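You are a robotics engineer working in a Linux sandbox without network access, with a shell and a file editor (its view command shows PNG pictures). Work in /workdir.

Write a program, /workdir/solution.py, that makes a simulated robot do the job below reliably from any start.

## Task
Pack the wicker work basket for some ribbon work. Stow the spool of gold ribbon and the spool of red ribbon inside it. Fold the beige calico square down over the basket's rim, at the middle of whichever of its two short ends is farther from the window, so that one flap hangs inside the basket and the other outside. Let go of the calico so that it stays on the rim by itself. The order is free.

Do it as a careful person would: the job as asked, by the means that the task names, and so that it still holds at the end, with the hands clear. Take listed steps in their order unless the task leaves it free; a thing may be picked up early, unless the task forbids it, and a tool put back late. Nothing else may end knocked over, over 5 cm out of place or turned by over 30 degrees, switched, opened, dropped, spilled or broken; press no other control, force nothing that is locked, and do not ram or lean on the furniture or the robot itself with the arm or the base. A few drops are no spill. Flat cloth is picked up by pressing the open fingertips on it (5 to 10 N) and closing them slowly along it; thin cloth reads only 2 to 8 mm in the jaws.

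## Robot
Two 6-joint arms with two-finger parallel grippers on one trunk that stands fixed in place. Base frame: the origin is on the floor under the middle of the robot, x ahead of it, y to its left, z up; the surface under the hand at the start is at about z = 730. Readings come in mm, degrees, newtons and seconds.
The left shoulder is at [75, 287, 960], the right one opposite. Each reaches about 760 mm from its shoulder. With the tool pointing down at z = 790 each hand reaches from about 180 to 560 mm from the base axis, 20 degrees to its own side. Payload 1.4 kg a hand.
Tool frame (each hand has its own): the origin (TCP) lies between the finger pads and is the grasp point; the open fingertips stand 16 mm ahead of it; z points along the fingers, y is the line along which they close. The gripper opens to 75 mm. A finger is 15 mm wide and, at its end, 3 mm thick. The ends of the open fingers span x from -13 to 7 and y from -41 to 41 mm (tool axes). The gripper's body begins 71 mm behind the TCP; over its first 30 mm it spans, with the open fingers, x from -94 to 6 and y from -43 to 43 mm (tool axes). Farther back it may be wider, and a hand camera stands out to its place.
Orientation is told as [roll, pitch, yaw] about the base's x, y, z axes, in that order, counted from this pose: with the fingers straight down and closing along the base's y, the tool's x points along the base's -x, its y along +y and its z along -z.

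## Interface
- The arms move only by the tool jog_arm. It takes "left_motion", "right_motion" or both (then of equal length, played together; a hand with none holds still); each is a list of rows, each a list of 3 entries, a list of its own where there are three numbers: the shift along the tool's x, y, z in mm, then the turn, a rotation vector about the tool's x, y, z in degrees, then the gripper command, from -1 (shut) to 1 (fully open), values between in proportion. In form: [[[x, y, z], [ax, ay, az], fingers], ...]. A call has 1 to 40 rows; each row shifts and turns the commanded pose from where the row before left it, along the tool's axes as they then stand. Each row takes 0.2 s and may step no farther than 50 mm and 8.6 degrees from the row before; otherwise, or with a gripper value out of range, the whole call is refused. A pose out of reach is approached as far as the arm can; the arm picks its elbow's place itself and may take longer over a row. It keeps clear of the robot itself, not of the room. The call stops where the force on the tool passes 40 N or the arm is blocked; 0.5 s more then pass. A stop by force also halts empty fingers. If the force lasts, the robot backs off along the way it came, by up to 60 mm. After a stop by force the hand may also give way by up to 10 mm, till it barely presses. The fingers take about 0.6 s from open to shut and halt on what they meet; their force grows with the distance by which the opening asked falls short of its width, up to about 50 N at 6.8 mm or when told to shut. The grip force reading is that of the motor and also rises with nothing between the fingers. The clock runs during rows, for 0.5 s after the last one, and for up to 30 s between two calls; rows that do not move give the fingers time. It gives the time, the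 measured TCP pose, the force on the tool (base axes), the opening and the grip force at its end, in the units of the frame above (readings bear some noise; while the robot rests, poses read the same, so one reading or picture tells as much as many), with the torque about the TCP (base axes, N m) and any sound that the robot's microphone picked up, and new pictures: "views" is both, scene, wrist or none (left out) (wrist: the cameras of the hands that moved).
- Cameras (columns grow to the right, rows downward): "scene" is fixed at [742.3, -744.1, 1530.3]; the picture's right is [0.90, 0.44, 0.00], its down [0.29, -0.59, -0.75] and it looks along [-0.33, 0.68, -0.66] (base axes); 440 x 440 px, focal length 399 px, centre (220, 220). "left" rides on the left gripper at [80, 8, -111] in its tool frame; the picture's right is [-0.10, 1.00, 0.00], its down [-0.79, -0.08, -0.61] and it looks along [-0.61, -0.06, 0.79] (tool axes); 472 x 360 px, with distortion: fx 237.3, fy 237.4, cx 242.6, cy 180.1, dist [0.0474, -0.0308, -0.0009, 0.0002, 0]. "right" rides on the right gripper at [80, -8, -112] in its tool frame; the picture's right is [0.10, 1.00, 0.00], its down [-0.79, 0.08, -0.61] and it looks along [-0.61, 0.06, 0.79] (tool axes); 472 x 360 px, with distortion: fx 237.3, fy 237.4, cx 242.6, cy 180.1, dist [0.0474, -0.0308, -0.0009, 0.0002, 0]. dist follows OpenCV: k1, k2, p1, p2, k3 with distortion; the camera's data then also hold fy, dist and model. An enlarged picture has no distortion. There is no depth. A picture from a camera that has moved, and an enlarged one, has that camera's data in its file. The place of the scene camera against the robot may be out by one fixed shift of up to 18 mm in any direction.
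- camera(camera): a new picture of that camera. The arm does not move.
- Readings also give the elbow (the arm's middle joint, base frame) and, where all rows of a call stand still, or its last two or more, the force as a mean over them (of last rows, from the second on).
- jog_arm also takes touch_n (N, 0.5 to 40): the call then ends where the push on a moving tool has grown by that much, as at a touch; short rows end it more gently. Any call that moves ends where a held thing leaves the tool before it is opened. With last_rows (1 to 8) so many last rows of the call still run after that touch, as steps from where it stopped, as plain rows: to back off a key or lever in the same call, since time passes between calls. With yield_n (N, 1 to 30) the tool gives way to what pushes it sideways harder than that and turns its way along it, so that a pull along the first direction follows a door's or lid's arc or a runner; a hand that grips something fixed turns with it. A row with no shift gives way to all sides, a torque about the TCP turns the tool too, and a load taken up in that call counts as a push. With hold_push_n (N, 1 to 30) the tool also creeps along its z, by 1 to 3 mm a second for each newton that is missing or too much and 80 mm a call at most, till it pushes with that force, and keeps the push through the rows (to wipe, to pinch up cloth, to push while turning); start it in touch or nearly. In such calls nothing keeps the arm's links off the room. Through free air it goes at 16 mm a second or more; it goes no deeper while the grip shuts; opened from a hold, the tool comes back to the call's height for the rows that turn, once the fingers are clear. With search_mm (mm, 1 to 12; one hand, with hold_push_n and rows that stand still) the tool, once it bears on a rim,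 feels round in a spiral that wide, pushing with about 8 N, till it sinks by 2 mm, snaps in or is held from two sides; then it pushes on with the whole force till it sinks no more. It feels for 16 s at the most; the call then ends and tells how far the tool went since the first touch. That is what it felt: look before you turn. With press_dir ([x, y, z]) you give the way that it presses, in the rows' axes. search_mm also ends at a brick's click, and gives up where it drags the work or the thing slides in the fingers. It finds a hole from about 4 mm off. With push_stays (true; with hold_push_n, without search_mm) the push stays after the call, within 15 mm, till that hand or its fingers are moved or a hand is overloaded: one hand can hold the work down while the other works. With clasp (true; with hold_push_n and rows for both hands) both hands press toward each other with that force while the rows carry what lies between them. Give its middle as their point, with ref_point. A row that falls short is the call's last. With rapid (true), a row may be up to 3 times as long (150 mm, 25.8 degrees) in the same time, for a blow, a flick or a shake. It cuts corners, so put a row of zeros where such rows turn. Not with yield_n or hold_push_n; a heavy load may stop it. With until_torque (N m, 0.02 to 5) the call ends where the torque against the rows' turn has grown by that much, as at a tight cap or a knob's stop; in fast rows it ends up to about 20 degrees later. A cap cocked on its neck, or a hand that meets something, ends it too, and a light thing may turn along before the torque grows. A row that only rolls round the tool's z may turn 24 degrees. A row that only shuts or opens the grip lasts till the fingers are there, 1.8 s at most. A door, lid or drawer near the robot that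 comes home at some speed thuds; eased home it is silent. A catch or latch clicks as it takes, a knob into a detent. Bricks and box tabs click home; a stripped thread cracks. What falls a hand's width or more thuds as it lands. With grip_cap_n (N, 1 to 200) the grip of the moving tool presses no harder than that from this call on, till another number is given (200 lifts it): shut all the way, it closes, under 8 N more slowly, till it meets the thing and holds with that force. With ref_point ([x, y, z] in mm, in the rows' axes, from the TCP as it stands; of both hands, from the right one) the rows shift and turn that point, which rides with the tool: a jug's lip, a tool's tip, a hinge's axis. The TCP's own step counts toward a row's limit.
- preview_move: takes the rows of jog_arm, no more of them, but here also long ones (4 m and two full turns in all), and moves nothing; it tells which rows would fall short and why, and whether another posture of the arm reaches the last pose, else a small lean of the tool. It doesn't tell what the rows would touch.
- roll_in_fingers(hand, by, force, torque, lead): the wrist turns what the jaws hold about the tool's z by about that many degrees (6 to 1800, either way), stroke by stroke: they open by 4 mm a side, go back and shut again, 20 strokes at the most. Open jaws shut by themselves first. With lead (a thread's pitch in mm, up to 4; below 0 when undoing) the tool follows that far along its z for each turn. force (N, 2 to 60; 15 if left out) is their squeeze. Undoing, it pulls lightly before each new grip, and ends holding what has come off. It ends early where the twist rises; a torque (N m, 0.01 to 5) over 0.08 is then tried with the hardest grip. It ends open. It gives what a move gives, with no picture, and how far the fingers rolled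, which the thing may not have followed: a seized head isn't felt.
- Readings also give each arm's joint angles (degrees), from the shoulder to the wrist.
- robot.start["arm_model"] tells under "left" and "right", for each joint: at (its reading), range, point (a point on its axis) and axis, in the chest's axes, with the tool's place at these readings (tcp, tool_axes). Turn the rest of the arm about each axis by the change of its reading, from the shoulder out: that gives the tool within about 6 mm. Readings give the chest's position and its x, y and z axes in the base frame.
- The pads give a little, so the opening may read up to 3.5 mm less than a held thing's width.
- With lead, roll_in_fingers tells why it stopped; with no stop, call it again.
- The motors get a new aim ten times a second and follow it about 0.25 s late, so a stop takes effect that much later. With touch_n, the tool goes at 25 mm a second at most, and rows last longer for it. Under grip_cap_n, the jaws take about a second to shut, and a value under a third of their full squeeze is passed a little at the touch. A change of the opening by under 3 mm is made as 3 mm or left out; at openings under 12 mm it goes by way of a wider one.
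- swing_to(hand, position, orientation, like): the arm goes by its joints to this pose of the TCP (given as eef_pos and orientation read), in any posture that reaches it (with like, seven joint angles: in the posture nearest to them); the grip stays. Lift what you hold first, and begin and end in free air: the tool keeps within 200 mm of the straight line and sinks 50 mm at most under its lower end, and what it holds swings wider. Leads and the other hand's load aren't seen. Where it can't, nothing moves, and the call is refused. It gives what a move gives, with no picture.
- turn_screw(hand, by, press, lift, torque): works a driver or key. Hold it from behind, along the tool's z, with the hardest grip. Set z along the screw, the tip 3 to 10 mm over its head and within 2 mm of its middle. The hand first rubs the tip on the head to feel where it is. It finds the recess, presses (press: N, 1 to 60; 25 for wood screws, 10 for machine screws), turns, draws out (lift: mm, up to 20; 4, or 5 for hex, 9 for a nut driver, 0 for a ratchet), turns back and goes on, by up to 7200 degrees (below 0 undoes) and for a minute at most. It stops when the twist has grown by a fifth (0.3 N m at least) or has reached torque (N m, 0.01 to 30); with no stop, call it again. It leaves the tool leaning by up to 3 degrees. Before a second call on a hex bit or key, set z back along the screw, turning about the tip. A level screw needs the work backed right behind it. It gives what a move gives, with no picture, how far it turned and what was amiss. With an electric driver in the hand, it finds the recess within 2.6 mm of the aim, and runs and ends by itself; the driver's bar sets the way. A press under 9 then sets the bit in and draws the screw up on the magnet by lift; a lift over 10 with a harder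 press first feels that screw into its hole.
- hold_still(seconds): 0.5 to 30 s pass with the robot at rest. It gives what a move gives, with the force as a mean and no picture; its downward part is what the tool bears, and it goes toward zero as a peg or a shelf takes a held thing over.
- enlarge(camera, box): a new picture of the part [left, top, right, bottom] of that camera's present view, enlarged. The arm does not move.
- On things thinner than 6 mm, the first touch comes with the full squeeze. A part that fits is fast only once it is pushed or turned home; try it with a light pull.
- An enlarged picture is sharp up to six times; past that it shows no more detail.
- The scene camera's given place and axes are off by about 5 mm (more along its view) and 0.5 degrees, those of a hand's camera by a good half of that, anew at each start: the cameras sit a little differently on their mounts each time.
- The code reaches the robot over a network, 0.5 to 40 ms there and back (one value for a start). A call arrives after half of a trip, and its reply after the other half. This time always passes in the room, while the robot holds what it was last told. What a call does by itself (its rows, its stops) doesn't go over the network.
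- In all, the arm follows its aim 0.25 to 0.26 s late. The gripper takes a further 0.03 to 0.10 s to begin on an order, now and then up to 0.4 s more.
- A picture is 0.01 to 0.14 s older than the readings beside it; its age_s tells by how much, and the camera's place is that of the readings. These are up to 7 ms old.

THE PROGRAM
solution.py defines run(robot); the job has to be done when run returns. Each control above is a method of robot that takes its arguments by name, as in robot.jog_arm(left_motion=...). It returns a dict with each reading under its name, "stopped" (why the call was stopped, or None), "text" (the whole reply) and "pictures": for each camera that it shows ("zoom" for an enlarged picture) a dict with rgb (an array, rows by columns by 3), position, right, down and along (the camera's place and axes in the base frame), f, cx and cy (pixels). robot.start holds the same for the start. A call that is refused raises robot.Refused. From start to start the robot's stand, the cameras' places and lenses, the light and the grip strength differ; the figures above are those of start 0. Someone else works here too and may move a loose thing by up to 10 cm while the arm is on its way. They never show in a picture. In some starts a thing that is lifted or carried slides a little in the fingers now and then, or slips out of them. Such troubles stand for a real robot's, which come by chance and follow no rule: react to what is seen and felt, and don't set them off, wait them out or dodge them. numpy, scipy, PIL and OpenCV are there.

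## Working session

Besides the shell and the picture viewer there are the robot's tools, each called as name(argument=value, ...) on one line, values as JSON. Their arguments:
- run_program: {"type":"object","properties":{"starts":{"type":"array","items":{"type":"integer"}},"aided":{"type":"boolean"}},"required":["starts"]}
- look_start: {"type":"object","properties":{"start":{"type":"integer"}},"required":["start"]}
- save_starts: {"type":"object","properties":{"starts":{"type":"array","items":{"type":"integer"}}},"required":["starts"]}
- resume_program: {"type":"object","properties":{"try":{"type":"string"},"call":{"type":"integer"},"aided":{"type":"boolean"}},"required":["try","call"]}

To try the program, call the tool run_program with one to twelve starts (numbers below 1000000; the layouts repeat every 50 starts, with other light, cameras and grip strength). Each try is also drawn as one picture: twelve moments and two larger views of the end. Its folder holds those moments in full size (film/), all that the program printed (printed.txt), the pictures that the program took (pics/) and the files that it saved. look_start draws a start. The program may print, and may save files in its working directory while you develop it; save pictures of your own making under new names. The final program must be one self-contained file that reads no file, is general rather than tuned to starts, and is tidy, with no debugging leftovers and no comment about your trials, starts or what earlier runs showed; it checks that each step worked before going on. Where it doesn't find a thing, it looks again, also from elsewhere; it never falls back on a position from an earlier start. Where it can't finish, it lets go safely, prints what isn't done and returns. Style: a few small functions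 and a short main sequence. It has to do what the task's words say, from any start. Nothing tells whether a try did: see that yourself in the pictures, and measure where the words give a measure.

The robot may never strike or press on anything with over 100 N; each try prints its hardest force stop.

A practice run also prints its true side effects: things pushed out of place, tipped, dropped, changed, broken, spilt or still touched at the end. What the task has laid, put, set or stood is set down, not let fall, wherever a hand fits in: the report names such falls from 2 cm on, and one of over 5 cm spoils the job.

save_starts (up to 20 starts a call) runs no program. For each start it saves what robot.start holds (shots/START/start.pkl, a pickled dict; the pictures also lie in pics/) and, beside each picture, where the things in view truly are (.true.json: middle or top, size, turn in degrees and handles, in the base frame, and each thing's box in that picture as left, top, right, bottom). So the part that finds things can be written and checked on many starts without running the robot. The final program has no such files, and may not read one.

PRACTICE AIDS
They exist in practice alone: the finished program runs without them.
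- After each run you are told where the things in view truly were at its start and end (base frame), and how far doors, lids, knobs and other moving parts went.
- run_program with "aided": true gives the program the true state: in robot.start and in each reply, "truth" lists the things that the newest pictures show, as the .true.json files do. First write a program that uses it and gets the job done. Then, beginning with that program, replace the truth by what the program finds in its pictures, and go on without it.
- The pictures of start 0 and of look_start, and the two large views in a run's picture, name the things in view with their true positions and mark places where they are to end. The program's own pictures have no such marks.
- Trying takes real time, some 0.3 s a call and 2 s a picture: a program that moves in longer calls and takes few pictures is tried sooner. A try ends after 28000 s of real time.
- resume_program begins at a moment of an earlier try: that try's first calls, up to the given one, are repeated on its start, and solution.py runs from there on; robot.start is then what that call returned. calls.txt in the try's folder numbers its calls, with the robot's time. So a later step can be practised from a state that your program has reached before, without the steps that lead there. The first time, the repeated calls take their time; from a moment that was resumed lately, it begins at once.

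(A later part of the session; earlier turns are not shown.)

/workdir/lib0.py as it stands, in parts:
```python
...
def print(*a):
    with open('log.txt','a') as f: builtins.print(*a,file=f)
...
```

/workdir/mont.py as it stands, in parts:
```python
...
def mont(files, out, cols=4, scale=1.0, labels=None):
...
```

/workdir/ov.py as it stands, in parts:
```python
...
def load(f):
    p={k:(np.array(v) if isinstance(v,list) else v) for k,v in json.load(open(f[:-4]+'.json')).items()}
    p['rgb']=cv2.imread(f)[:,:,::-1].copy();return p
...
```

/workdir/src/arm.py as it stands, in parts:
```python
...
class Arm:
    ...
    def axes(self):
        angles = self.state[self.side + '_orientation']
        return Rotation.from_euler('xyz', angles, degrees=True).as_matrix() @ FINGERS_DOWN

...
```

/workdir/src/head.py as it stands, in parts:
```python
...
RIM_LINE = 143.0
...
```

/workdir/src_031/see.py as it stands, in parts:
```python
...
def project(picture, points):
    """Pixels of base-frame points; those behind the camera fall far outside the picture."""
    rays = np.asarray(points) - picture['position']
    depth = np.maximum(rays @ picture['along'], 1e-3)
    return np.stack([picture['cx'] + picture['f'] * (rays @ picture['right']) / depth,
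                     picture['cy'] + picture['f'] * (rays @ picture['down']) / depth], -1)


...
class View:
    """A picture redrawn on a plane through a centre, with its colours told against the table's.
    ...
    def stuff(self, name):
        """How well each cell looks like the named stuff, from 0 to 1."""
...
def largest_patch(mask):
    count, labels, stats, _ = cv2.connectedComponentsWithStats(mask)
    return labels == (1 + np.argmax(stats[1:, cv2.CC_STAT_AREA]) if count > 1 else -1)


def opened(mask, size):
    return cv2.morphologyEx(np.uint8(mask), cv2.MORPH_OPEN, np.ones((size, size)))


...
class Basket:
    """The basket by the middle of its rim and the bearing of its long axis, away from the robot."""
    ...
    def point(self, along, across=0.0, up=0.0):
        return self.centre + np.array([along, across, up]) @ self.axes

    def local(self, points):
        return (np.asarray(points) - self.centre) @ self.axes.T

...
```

run_program(starts=[50,42,45,60,62,63,65,67], aided=true)

```text
start 50: the program ran to its end; ended at 191 s after 139 calls; force stops 0; side effects: none; picture: runs/043_start50/film.png
truly, at the start (base frame, mm): ribbon spool middle [606.0, -193.0, 765.0], turned 32.0 degrees; work basket middle [705.0, 60.0, 775.0], turned 0.0 degrees; ribbon spool middle [640.0, -85.0, 765.0], turned -90.0 degrees; calico square middle [410.0, 101.0, 731.0], its own corners [[304.0, 201.0, 731.0], [306.0, 7.0, 732.0], [503.0, 8.0, 733.0], [501.0, 201.0, 732.0]], 100% lying open; woven pouch middle [393.0, -447.0, 747.0]; dotted lining middle [365.0, -578.0, 733.0], its own corners [[267.0, -512.0, 733.0], [368.0, -690.0, 734.0], [453.0, -621.0, 736.0], [373.0, -489.0, 746.0]], 100% lying open; gold strap end middle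 [370.0, -338.0, 732.0]; gold strap middle [484.0, -352.0, 760.0]; woven pouch middle [465.0, -326.0, 748.0]; flowered ribbon end middle [551.0, -518.0, 734.0]; leather tag middle [605.0, 244.0, 731.0], turned -82.0 degrees
truly, at the end (base frame, mm): ribbon spool middle [606.0, -193.0, 765.0], turned 32.0 degrees; work basket middle [713.0, 51.0, 775.0], turned 2.0 degrees; ribbon spool middle [640.0, -85.0, 765.0], turned -90.0 degrees; calico square middle [578.0, 44.0, 780.0], its own corners [[568.0, 146.0, 737.0], [582.0, -41.0, 731.0], [609.0, -28.0, 742.0], [592.0, 90.0, 740.0]], 26% lying open; dotted lining middle [365.0, -578.0, 733.0], its own corners [[267.0, -512.0, 733.0], [368.0, -690.0, 734.0], [453.0, -621.0, 736.0], [373.0, -489.0, 746.0]], 100% lying open; sponge middle [-60.0, 690.0, 816.0]; woven pouch middle [393.0, -447.0, 747.0]; pressing board middle [425.0, 490.0, 741.0], turned -90.0 degrees; gold strap end middle [370.0, -338.0, 732.0]; spray bottle middle [-50.0, 880.0, 935.0], turned -90.0 degrees; gold strap middle [484.0, -352.0, 760.0]; iron heat dial middle [450.0, 840.0, 817.0], turned to 0.0 degrees (shut 0.0, open 270.0); woven pouch middle [465.0, -326.0, 748.0]; flowered ribbon end middle [551.0, -518.0, 734.0]
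truly, parts that move: iron heat dial turns from 0 (shut) to 270 (open) degrees: 0 at the start, 0 to 0 on the way, 0 at the end

start 42: the program ran to its end; ended at 183 s after 134 calls; force stops 0; side effects: none; picture: runs/043_start42/film.png
truly, at the start (base frame, mm): ribbon spool middle [606.0, -143.0, 765.0], turned 32.0 degrees; work basket middle [705.0, 110.0, 775.0], turned 0.0 degrees; ribbon spool middle [640.0, -35.0, 765.0], turned -90.0 degrees; calico square middle [410.0, 151.0, 731.0], its own corners [[304.0, 251.0, 731.0], [306.0, 57.0, 732.0], [503.0, 58.0, 733.0], [501.0, 251.0, 732.0]], 100% lying open; woven pouch middle [393.0, -397.0, 747.0]; dotted lining middle [365.0, -528.0, 733.0], its own corners [[267.0, -462.0, 733.0], [368.0, -640.0, 734.0], [453.0, -571.0, 736.0], [373.0, -439.0, 746.0]], 100% lying open; gold strap end middle [370.0, -288.0, 732.0]; gold strap middle [484.0, -302.0, 760.0]; woven pouch middle [465.0, -276.0, 748.0]; flowered ribbon end middle [551.0, -468.0, 734.0]; leather tag middle [605.0, 294.0, 731.0], turned -82.0 degrees; flowered ribbon middle [614.0, -483.0, 734.0]
truly, at the end (base frame, mm): ribbon spool middle [606.0, -143.0, 765.0], turned 32.0 degrees; work basket middle [694.0, 122.0, 775.0], turned 3.0 degrees; ribbon spool middle [640.0, -35.0, 765.0], turned -90.0 degrees; calico square middle [557.0, 103.0, 778.0], its own corners [[524.0, 193.0, 731.0], [541.0, 12.0, 731.0], [600.0, 39.0, 744.0], [585.0, 195.0, 746.0]], 28% lying open; dotted lining middle [365.0, -528.0, 733.0], its own corners [[267.0, -462.0, 733.0], [368.0, -640.0, 734.0], [453.0, -571.0, 736.0], [373.0, -439.0, 746.0]], 100% lying open; pressing board middle [425.0, 540.0, 741.0], turned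 -90.0 degrees; woven pouch middle [393.0, -397.0, 747.0]; gold strap end middle [370.0, -288.0, 732.0]

start 45: the program ran to its end; ended at 177 s after 131 calls; force stops 0; side effects: none; picture: runs/043_start45/film.png
truly, at the start (base frame, mm): ribbon spool middle [606.0, -143.0, 765.0], turned 32.0 degrees; work basket middle [705.0, 110.0, 775.0], turned 0.0 degrees; ribbon spool middle [640.0, -35.0, 765.0], turned -90.0 degrees; calico square middle [410.0, 151.0, 731.0], its own corners [[304.0, 251.0, 731.0], [306.0, 57.0, 732.0], [503.0, 58.0, 733.0], [501.0, 251.0, 732.0]], 100% lying open; woven pouch middle [393.0, -397.0, 747.0]; dotted lining middle [365.0, -528.0, 733.0], its own corners [[267.0, -462.0, 733.0], [368.0, -640.0, 734.0], [453.0, -571.0, 736.0], [373.0, -439.0, 746.0]], 100% lying open; gold strap end middle [370.0, -288.0, 732.0]; gold strap middle [484.0, -302.0, 760.0]; woven pouch middle [465.0, -276.0, 748.0]; flowered ribbon end middle [551.0, -468.0, 734.0]; flowered ribbon middle [614.0, -483.0, 734.0]; leather tag middle [605.0, 294.0, 731.0], turned -82.0 degrees
truly, at the end (base frame, mm): ribbon spool middle [606.0, -143.0, 765.0], turned 32.0 degrees; work basket middle [710.0, 106.0, 775.0], turned -2.0 degrees; ribbon spool middle [640.0, -35.0, 765.0], turned -90.0 degrees; calico square middle [573.0, 115.0, 779.0], its own corners [[573.0, 222.0, 742.0], [537.0, 40.0, 732.0], [596.0, 31.0, 757.0], [631.0, 184.0, 739.0]], 29% lying open; dotted lining middle [365.0, -528.0, 733.0], its own corners [[267.0, -462.0, 733.0], [368.0, -640.0, 734.0], [453.0, -571.0, 736.0], [373.0, -439.0, 746.0]], 100% lying open; pressing board middle [425.0, 540.0, 741.0], turned -90.0 degrees; woven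 pouch middle [393.0, -397.0, 747.0]; sponge middle [-60.0, 740.0, 816.0]; gold strap end middle [370.0, -288.0, 732.0]

start 60: the program ran to its end; ended at 178 s after 131 calls; force stops 0; side effects: none; picture: runs/043_start60/film.png
truly, at the start (base frame, mm): ribbon spool middle [606.0, -143.0, 765.0], turned 32.0 degrees; work basket middle [705.0, 110.0, 775.0], turned 0.0 degrees; ribbon spool middle [640.0, -35.0, 765.0], turned -90.0 degrees; calico square middle [410.0, 151.0, 731.0], its own corners [[304.0, 251.0, 731.0], [306.0, 57.0, 732.0], [503.0, 58.0, 733.0], [501.0, 251.0, 732.0]], 100% lying open; woven pouch middle [393.0, -397.0, 747.0]; dotted lining middle [365.0, -528.0, 733.0], its own corners [[267.0, -462.0, 733.0], [368.0, -640.0, 734.0], [453.0, -571.0, 736.0], [373.0, -439.0, 746.0]], 100% lying open; gold strap end middle [370.0, -288.0, 732.0]; gold strap middle [484.0, -302.0, 760.0]; woven pouch middle [465.0, -276.0, 748.0]; flowered ribbon end middle [551.0, -468.0, 734.0]; leather tag middle [605.0, 294.0, 731.0], turned -82.0 degrees; flowered ribbon middle [614.0, -483.0, 734.0]
truly, at the end (base frame, mm): ribbon spool middle [606.0, -143.0, 765.0], turned 32.0 degrees; work basket middle [700.0, 101.0, 775.0], turned -2.0 degrees; ribbon spool middle [640.0, -35.0, 765.0], turned -90.0 degrees; calico square middle [550.0, 83.0, 779.0], its own corners [[556.0, 202.0, 751.0], [471.0, 37.0, 732.0], [548.0, 90.0, 815.0], [600.0, 120.0, 739.0]], 30% lying open; dotted lining middle [365.0, -528.0, 733.0], its own corners [[267.0, -462.0, 733.0], [368.0, -640.0, 734.0], [453.0, -571.0, 736.0], [373.0, -439.0, 746.0]], 100% lying open; pressing board middle [425.0, 540.0, 741.0], turned -90.0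 degrees; woven pouch middle [393.0, -397.0, 747.0]; gold strap end middle [370.0, -288.0, 732.0]

start 62: the program ran to its end; ended at 183 s after 135 calls; force stops 0; side effects: none; picture: runs/043_start62/film.png
truly, at the start (base frame, mm): ribbon spool middle [606.0, -193.0, 765.0], turned 32.0 degrees; work basket middle [705.0, 60.0, 775.0], turned 0.0 degrees; ribbon spool middle [640.0, -85.0, 765.0], turned -90.0 degrees; calico square middle [410.0, 101.0, 731.0], its own corners [[304.0, 201.0, 731.0], [306.0, 7.0, 732.0], [503.0, 8.0, 733.0], [501.0, 201.0, 732.0]], 100% lying open; woven pouch middle [393.0, -447.0, 747.0]; dotted lining middle [365.0, -578.0, 733.0], its own corners [[267.0, -512.0, 733.0], [368.0, -690.0, 734.0], [453.0, -621.0, 736.0], [373.0, -489.0, 746.0]], 100% lying open; gold strap end middle [370.0, -338.0, 732.0]; gold strap middle [484.0, -352.0, 760.0]; woven pouch middle [465.0, -326.0, 748.0]; flowered ribbon end middle [551.0, -517.0, 734.0]
truly, at the end (base frame, mm): ribbon spool middle [606.0, -193.0, 765.0], turned 32.0 degrees; work basket middle [702.0, 59.0, 775.0], turned 1.0 degrees; ribbon spool middle [640.0, -85.0, 765.0], turned -90.0 degrees; calico square middle [565.0, 66.0, 780.0], its own corners [[570.0, 178.0, 759.0], [519.0, 10.0, 731.0], [576.0, -10.0, 752.0], [625.0, 128.0, 740.0]], 32% lying open; dotted lining middle [365.0, -578.0, 733.0], its own corners [[267.0, -512.0, 733.0], [368.0, -690.0, 734.0], [453.0, -621.0, 736.0], [373.0, -489.0, 746.0]], 100% lying open; woven pouch middle [393.0, -447.0, 747.0]; pressing board middle [425.0, 490.0, 741.0], turned -90.0 degrees; gold strap end middle [370.0, -338.0, 732.0]; gold strap middle [484.0, -352.0, 760.0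]; woven pouch middle [465.0, -326.0, 748.0]

start 63: the program ran to its end; ended at 175 s after 131 calls; force stops 0; side effects: none; picture: runs/043_start63/film.png
truly, at the start (base frame, mm): ribbon spool middle [556.0, -143.0, 765.0], turned 32.0 degrees; work basket middle [655.0, 110.0, 775.0], turned 0.0 degrees; ribbon spool middle [590.0, -35.0, 765.0], turned -90.0 degrees; calico square middle [360.0, 151.0, 731.0], its own corners [[254.0, 251.0, 731.0], [256.0, 57.0, 732.0], [453.0, 58.0, 733.0], [451.0, 251.0, 732.0]], 100% lying open; woven pouch middle [343.0, -397.0, 747.0]; dotted lining middle [315.0, -528.0, 733.0], its own corners [[217.0, -462.0, 733.0], [318.0, -640.0, 734.0], [403.0, -571.0, 736.0], [323.0, -439.0, 746.0]], 100% lying open; gold strap end middle [320.0, -288.0, 732.0]; gold strap middle [434.0, -302.0, 760.0]; woven pouch middle [415.0, -276.0, 748.0]; flowered ribbon end middle [501.0, -468.0, 734.0]; flowered ribbon middle [564.0, -483.0, 734.0]; leather tag middle [555.0, 294.0, 731.0], turned -82.0 degrees; leather tag middle [607.0, 290.0, 731.0], turned -91.0 degrees; gold ribbon middle [477.0, -158.0, 731.0]
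truly, at the end (base frame, mm): ribbon spool middle [556.0, -143.0, 765.0], turned 32.0 degrees; work basket middle [639.0, 95.0, 775.0], turned 3.0 degrees; ribbon spool middle [592.0, -40.0, 765.0], turned -94.0 degrees; calico square middle [500.0, 82.0, 782.0], its own corners [[493.0, 127.0, 731.0], [480.0, 7.0, 731.0], [516.0, 13.0, 765.0], [508.0, 145.0, 742.0]], 26% lying open; dotted lining middle [315.0, -528.0, 733.0], its own corners [[217.0, -462.0, 733.0], [318.0, -640.0, 734.0], [403.0, -571.0, 736.0], [323.0, -439.0, 746.0]], 100% lying open; pressing board middle [375.0, 540.0, 741.0], turned -90.0 degrees; woven pouch middle [343.0, -397.0, 747.0]; gold strap end middle [320.0, -288.0, 732.0]; sponge middle [-110.0, 740.0, 816.0]; flowered ribbon end middle [501.0, -468.0, 734.0]; gold strap middle [434.0, -302.0, 760.0]; woven pouch middle [415.0, -276.0, 748.0]; iron heat dial middle [400.0, 890.0, 817.0], turned to 0.0 degrees (shut 0.0, open 270.0)
truly, parts that move: iron heat dial turns from 0 (shut) to 270 (open) degrees: 0 at the start, 0 to 0 on the way, 0 at the end

start 65: the program ran to its end; ended at 173 s after 136 calls; force stops 0; side effects: none; picture: runs/043_start65/film.png
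truly, at the start (base frame, mm): ribbon spool middle [506.0, -93.0, 765.0], turned 32.0 degrees; work basket middle [605.0, 160.0, 775.0], turned 0.0 degrees; ribbon spool middle [540.0, 15.0, 765.0], turned -90.0 degrees; calico square middle [310.0, 201.0, 731.0], its own corners [[204.0, 301.0, 731.0], [206.0, 107.0, 732.0], [403.0, 108.0, 733.0], [401.0, 301.0, 732.0]], 100% lying open; woven pouch middle [293.0, -347.0, 747.0]; dotted lining middle [265.0, -478.0, 733.0], its own corners [[167.0, -412.0, 733.0], [268.0, -590.0, 734.0], [353.0, -521.0, 736.0], [273.0, -389.0, 746.0]], 100% lying open; flowered ribbon end middle [451.0, -418.0, 734.0]; gold strap middle [384.0, -252.0, 760.0]; gold strap end middle [270.0, -238.0, 732.0]; woven pouch middle [365.0, -226.0, 748.0]; flowered ribbon middle [514.0, -433.0, 734.0]; leather tag middle [505.0, 344.0, 731.0], turned -82.0 degrees; crochet hook middle [460.0, -66.0, 732.0], turned -90.0 degrees; leather tag middle [557.0, 340.0, 731.0], turned -91.0 degrees; gold ribbon middle [427.0, -108.0, 731.0]; sparkly teal yarn hank middle [594.0, -276.0, 734.0]
truly, at the end (base frame, mm): ribbon spool middle [506.0, -93.0, 765.0], turned 32.0 degrees; work basket middle [610.0, 165.0, 775.0], turned -2.0 degrees; ribbon spool middle [540.0, 15.0, 765.0], turned -90.0 degrees; calico square middle [473.0, 176.0, 781.0], its own corners [[470.0, 179.0, 731.0], [445.0, 96.0, 744.0], [517.0, 114.0, 742.0], [486.0, 232.0, 744.0]], 26% lying open; dotted lining middle [265.0, -478.0, 733.0], its own corners [[167.0, -412.0, 733.0], [268.0, -590.0, 734.0], [353.0, -521.0, 736.0], [273.0, -389.0, 746.0]], 100% lying open; pressing board middle [325.0, 590.0, 741.0], turned -90.0 degrees; woven pouch middle [293.0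, -347.0, 747.0]; flowered ribbon end middle [451.0, -418.0, 734.0]; gold strap end middle [270.0, -238.0, 732.0]; binder clip arm middle [534.0, -584.0, 741.0], turned to -0.0 degrees (shut 0.0, open 34.0); gold strap middle [384.0, -252.0, 760.0]; flowered ribbon middle [514.0, -433.0, 734.0]; unfinished pouch middle [507.0, -740.0, 742.0]
truly, parts that move: binder clip arm turns from 0 (shut) to 34 (open) degrees: -0 at the start, -0 to -0 on the way, -0 at the end

start 67: the program ran to its end; ended at 172 s after 131 calls; force stops 0; side effects: none; picture: runs/043_start67/film.png
truly, at the start (base frame, mm): ribbon spool middle [556.0, -93.0, 765.0], turned 32.0 degrees; work basket middle [655.0, 160.0, 775.0], turned 0.0 degrees; ribbon spool middle [590.0, 15.0, 765.0], turned -90.0 degrees; calico square middle [360.0, 201.0, 731.0], its own corners [[254.0, 301.0, 731.0], [256.0, 107.0, 732.0], [453.0, 108.0, 733.0], [451.0, 301.0, 732.0]], 100% lying open; dotted lining middle [315.0, -478.0, 733.0], its own corners [[217.0, -412.0, 733.0], [318.0, -590.0, 734.0], [403.0, -521.0, 736.0], [323.0, -389.0, 746.0]], 100% lying open; woven pouch middle [343.0, -347.0, 747.0]; gold strap end middle [320.0, -238.0, 732.0]; gold strap middle [434.0, -252.0, 760.0]; flowered ribbon end middle [501.0, -417.0, 734.0]; woven pouch middle [415.0, -226.0, 748.0]; flowered ribbon middle [564.0, -433.0, 734.0]; leather tag middle [555.0, 344.0, 731.0], turned -82.0 degrees; crochet hook middle [510.0, -66.0, 732.0], turned -90.0 degrees; gold ribbon middle [477.0, -108.0, 731.0]
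truly, at the end (base frame, mm): ribbon spool middle [556.0, -93.0, 765.0], turned 32.0 degrees; work basket middle [656.0, 150.0, 775.0], turned 5.0 degrees; ribbon spool middle [592.0, 11.0, 765.0], turned -93.0 degrees; calico square middle [517.0, 169.0, 782.0], its own corners [[517.0, 218.0, 731.0], [478.0, 118.0, 732.0], [547.0, 82.0, 757.0], [538.0, 206.0, 738.0]], 26% lying open; dotted lining middle [315.0, -478.0, 733.0], its own corners [[217.0, -412.0, 733.0], [318.0, -590.0, 734.0], [403.0, -521.0, 736.0], [323.0, -389.0, 746.0]], 100% lying open; pressing board middle [375.0, 590.0, 741.0], turned -90.0 degrees; woven pouch middle [343.0, -347.0, 747.0]; sponge middle [-110.0, 790.0, 816.0]; flowered ribbon end middle [501.0, -417.0, 734.0]; gold strap end middle [320.0, -238.0, 732.0]
```

```bash
cd /workdir; grep 'SHIFT\|TROUBLE\|REFUSED' runs/043_*/log.txt | sed 's/.log.txt//;s/runs.043_//'; cat > off2.py <<'EOF'
import sys,glob,pickle,numpy as np
exec(open('src/head.py').read()+open('src/arm.py').read()+open('src/see.py').read())
from mont import mont
ims=[];L=[]
for f in sorted(glob.glob('runs/043_*/r0*.pkl')):
    pic,c,yaw,le,a=pickle.load(open(f,'rb'));b=Basket(c+le,yaw)
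    view=View(pic,b.point(-120),150,axes=(-b.axes[1],-b.axes[0]))
    rgb=cv2.remap(pic['rgb'],np.float32(project(pic,view.points)),None,cv2.INTER_LINEAR)[:,:,::-1]
    ims.append(rgb[15:115]);L.append(f[14:-4]+f' {a[4]:.0f}')
mont(ims,'view/a.png',5,1.7,L)
EOF
python3 off2.py
```

```text
start42:SHIFT want -19.0 by -38 tilt 0.0 sank [  0.   0. -13.] hand [ -1. -24.  -4.] before [477. 117.   5.   5.  19.   4.] change [  0.  -1.   0.   1. -18.  -1.]
start42:SHIFT want -25.0 by -45 tilt 18.0 sank [ 0. -0. -7.] hand [ -0. -23.  -4.] before [694. 116.   3.   7.  -4.   3.] change [ 0. -1.  0. -2. -8.  0.]
start45:SHIFT want 25.0 by 45 tilt 0.0 sank [  2.  -0. -10.] hand [ 2. 36.  0.] before [464. 130.  -1.   6.  -0.   5.] change [ 0.  1.  0.  3. 27. -1.]
start45:SHIFT want -25.0 by -45 tilt 22.0 sank [  1.  -0. -11.] hand [ -2. -32.  -2.] before [709. 111.  -2.   8.  25.   4.] change [  1.   0.   0.  -2. -21.   0.]
start50:SHIFT want 25.0 by 45 tilt 0.0 sank [ -2.   1. -10.] hand [-3. 27. -2.] before [460.  77.   3.  13.   3.   8.] change [ 0.  0.  0. -3. 22.  0.]
start50:SHIFT want -23.0 by -43 tilt 28.0 sank [  0.  -0. -13.] hand [ 10. -42.  -3.] before [702.  52.   2.  13.  23.   7.] change [ 11.  -6.   0.  -5. -25.  -2.]
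start60:SHIFT want -36.0 by -58 tilt 0.0 sank [ 1. -0. -9.] hand [ -5. -53.   0.] before [467. 125.  -2.  -0.  36.   6.] change [  0.   0.   0.  -4. -38.   0.]
start60:SHIFT want -25.0 by -45 tilt 20.0 sank [-0.  0. -1.] hand [  0. -31.  -2.] before [700. 106.  -2.  -6.  -7.   4.] change [  0.   0.   0.   0. -16.   0.]
start62:SHIFT want 25.0 by 45 tilt 0.0 sank [  0.  -0. -13.] hand [ 2. 32.  1.] before [471.  83.   0.   5.   8.   5.] change [ 0.  0.  0.  4. 21.  2.]
start62:SHIFT want -26.0 by -46 tilt 32.0 sank [ 0.  1. -1.] hand [  8. -35.  -5.] before [720.  56.   0.   9.  26.   6.] change [-18.   1.   1.  -3. -17.  -1.]
start63:SHIFT want -25.0 by -45 tilt 0.0 sank [ 0. -1. -9.] hand [ -1. -41.  -0.] before [455. 147.   2.   2.  -9.   7.] change [  0.   0.   0.   3. -30.  -1.]
start63:SHIFT want 47.0 by 71 tilt 5.0 sank [ 2. -1. -4.] hand [-1. 46. -4.] before [639.  87.   3.   8. -47.   6.] change [ 0.  1.  0. -4. 41.  1.]
start65:SHIFT want -25.0 by -45 tilt 0.0 sank [  0.  -0. -10.] hand [ -4. -35.  -1.] before [477. 181.  -3.  10.  -8.  10.] change [  0.   0.   0.   0. -26.  -2.]
start65:SHIFT want 41.0 by 64 tilt 0.0 sank [ 3. -2. -8.] hand [ 4. 52.  0.] before [610. 170.  -2.  10. -41.   7.] change [ 0.  0.  0. -4. 47. -1.]
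start67:SHIFT want 20.0 by 39 tilt 0.0 sank [ -0.  -0. -10.] hand [-1. 30.  1.] before [476. 199.   2.   6. -20.  12.] change [ 0.  0.  0. -2. 29. -4.]
start67:SHIFT want 25.0 by 45 tilt 9.0 sank [  2.  -0. -11.] hand [-0. 22.  2.] before [656. 134.   6.   5.  10.   7.] change [ 0.  4. -1.  1. 21.  0.]
```

View /workdir/view/a.png

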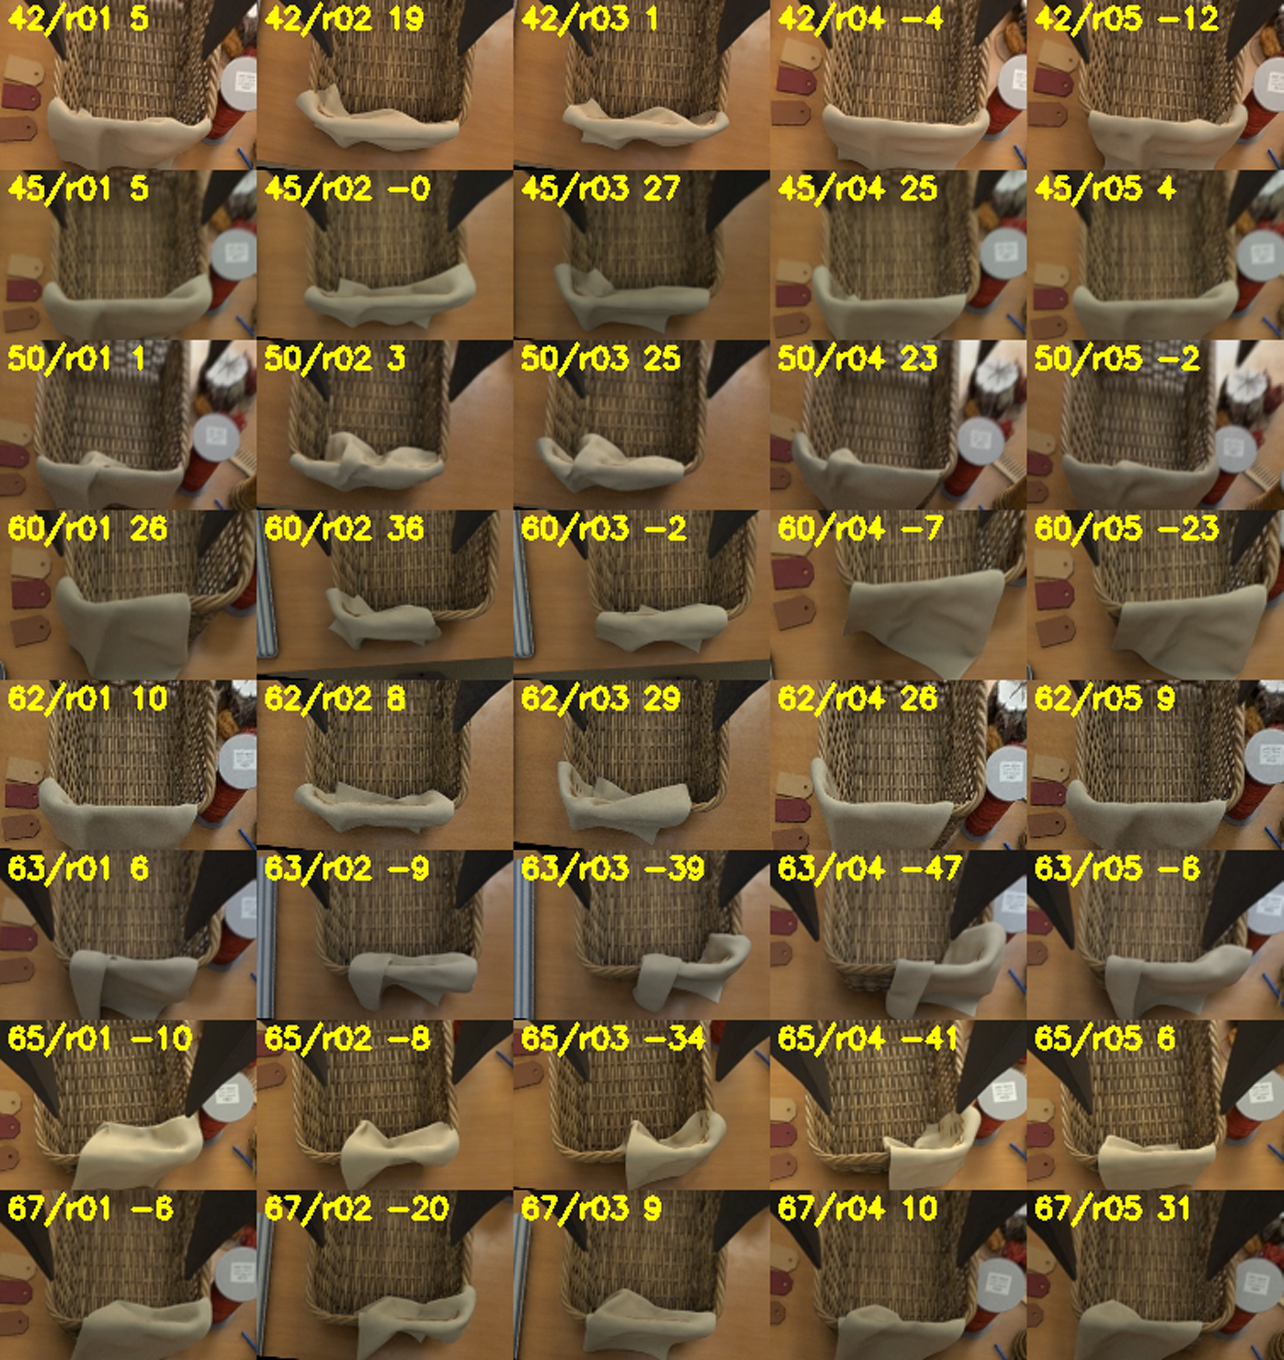

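```bash
cd /workdir
cat > off3.py <<'EOF'
import sys,glob,pickle,numpy as np
exec(open('src/head.py').read()+open('src/arm.py').read()+open('src/see.py').read())
from mont import mont
def meas(picture,basket):
    view = View(picture, basket.point(-100), 150, axes=basket.axes[:2])
    wicker,wood,cloth=view.stuff('wicker'),view.stuff('wood'),view.stuff('cloth')
    along,across=basket.local(view.points).transpose(2,0,1)[:2]
    band=(along>-115)&(along<-50)
    prof=((wicker-wood)*band).sum(1)/band.sum(1)
    fit=np.convolve(prof,np.ones(101),'same')
    c=across[np.argmax(fit),0]
    near=(np.abs(along+RIM_LINE)<45)&(np.abs(across-c)<125)
    patch=largest_patch(opened((cloth>0.5)&near&(view.tint[...,2]>-1.0),3))
    a=across[patch]
    return c,(np.percentile(a,[2,98]).mean()-c if len(a) else 0),(a.mean()-c if len(a) else 0),view,np.dstack([wood,wicker,cloth*(0.4+0.6*patch)])
ims=[];L=[];E=[]
for f in sorted(glob.glob('runs/043_*/r0*.pkl')):
    pic,c,yaw,le,a=pickle.load(open(f,'rb'));b=Basket(c+le,yaw)
    c,o1,o2,view,m=meas(pic,b)
    E.append((a[4],o1,o2))
    m=np.uint8(m*255).transpose(1,0,2)[::-1,::-1].copy()
    for e in(-100,100): cv2.line(m,(int(75-(c+e)/2),0),(int(75-(c+e)/2),150),(255,255,255))
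    ims.append(m[25:125]);L.append(f[14:-4]+f' {a[4]:.0f} {o1:.0f} {o2:.0f}')
E=np.array(E)
for k in(1,2):
    e=E[:,k]-E[:,0];print(k,e.mean().round(1),e.std().round(1),np.percentile(e,[0,5,50,95,100]).round(),np.polyfit(E[:,0],E[:,k],1))
mont(ims,'view/a.png',5,1.7,L)
EOF
python3 off3.py
```

```text
1 -1.4 18.0 [-55. -33.   2.  17.  41.] [ 1.02288476 -1.44833681]
2 -0.0 18.5 [-58. -38.   1.  22.  43.] [ 1.05863228 -0.13086563]
```

View /workdir/view/a.png

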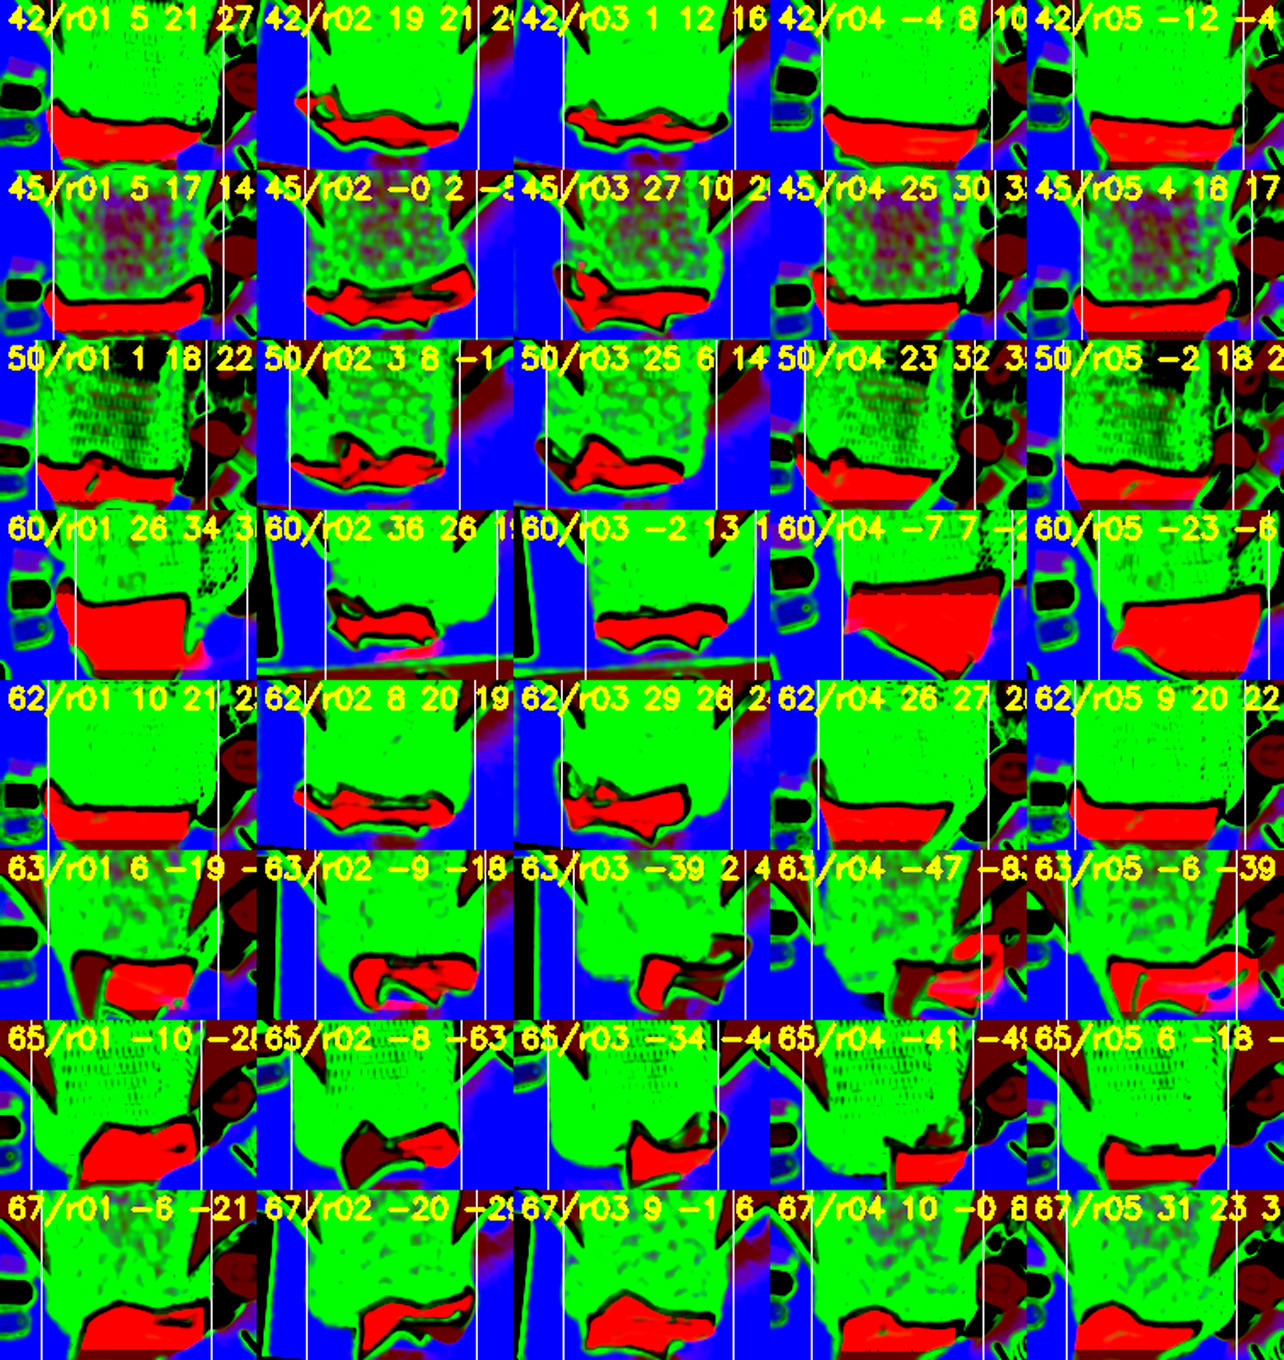

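```bash
cd /workdir; cat > off3.py <<'EOF'
import sys,glob,pickle,numpy as np
exec(open('src/head.py').read()+open('src/arm.py').read()+open('src/see.py').read())
from mont import mont
def meas(picture,basket):
    view = View(picture, basket.point(-100), 150, axes=basket.axes[:2])
    along,across=basket.local(view.points).transpose(2,0,1)[:2]
    wicker,wood=view.stuff('wicker'),view.stuff('wood')
    cloth=view.stuff('cloth')*(1-wood)*(view.tint[...,2]>-1.0)
    band=np.abs(along+85)<30
    prof=((wicker-wood)*band).sum(1)/band.sum(1)
    step=np.convolve(prof,np.repeat([1,-1],8),'same')
    y=across[:,0]
    r,l=(y[np.argmax(-s*step*(np.abs(y-s*100)<40))] for s in(-1,1))
    c=(l+r)/2-1
    patch=opened((cloth>0.5)&(np.abs(along+RIM_LINE+5)<35)&(np.abs(across-c)<(l-r)/2+15),3)>0
    a=across[patch]
    return (l,r),(np.percentile(a,[2,98]).mean()-c if len(a) else 0),(a.mean()-c if len(a) else 0),view,np.dstack([wood,wicker,cloth*(0.4+0.6*patch)])
ims=[];L=[];E=[]
for f in sorted(glob.glob('runs/043_*/r0*.pkl')):
    pic,c,yaw,le,a=pickle.load(open(f,'rb'));b=Basket(c+le,yaw)
    c,o1,o2,view,m=meas(pic,b)
    E.append((a[4],o1,o2))
    m=np.uint8(m*255).transpose(1,0,2)[::-1,::-1].copy()
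    for e in c: cv2.line(m,(int(75-e/2),0),(int(75-e/2),150),(255,255,255))
    ims.append(m[25:125]);L.append(f[14:16]+f' {a[4]:.0f} {o1:.0f} {o2:.0f}')
E=np.array(E)
for k in(1,2):
    e=E[:,k]-E[:,0];print(k,e.mean().round(1),e.std().round(1),np.percentile(e,[0,5,50,95,100]).round(),np.polyfit(E[:,0],E[:,k],1))
mont(ims,'view/a.png',5,1.7,L)
EOF
python3 off3.py
```

```text
1 -8.9 15.3 [-46. -39.  -6.  13.  17.] [ 0.93092753 -8.78121593]
2 -4.6 13.4 [-38. -28.  -5.  14.  19.] [ 0.99815464 -4.5622003 ]
```

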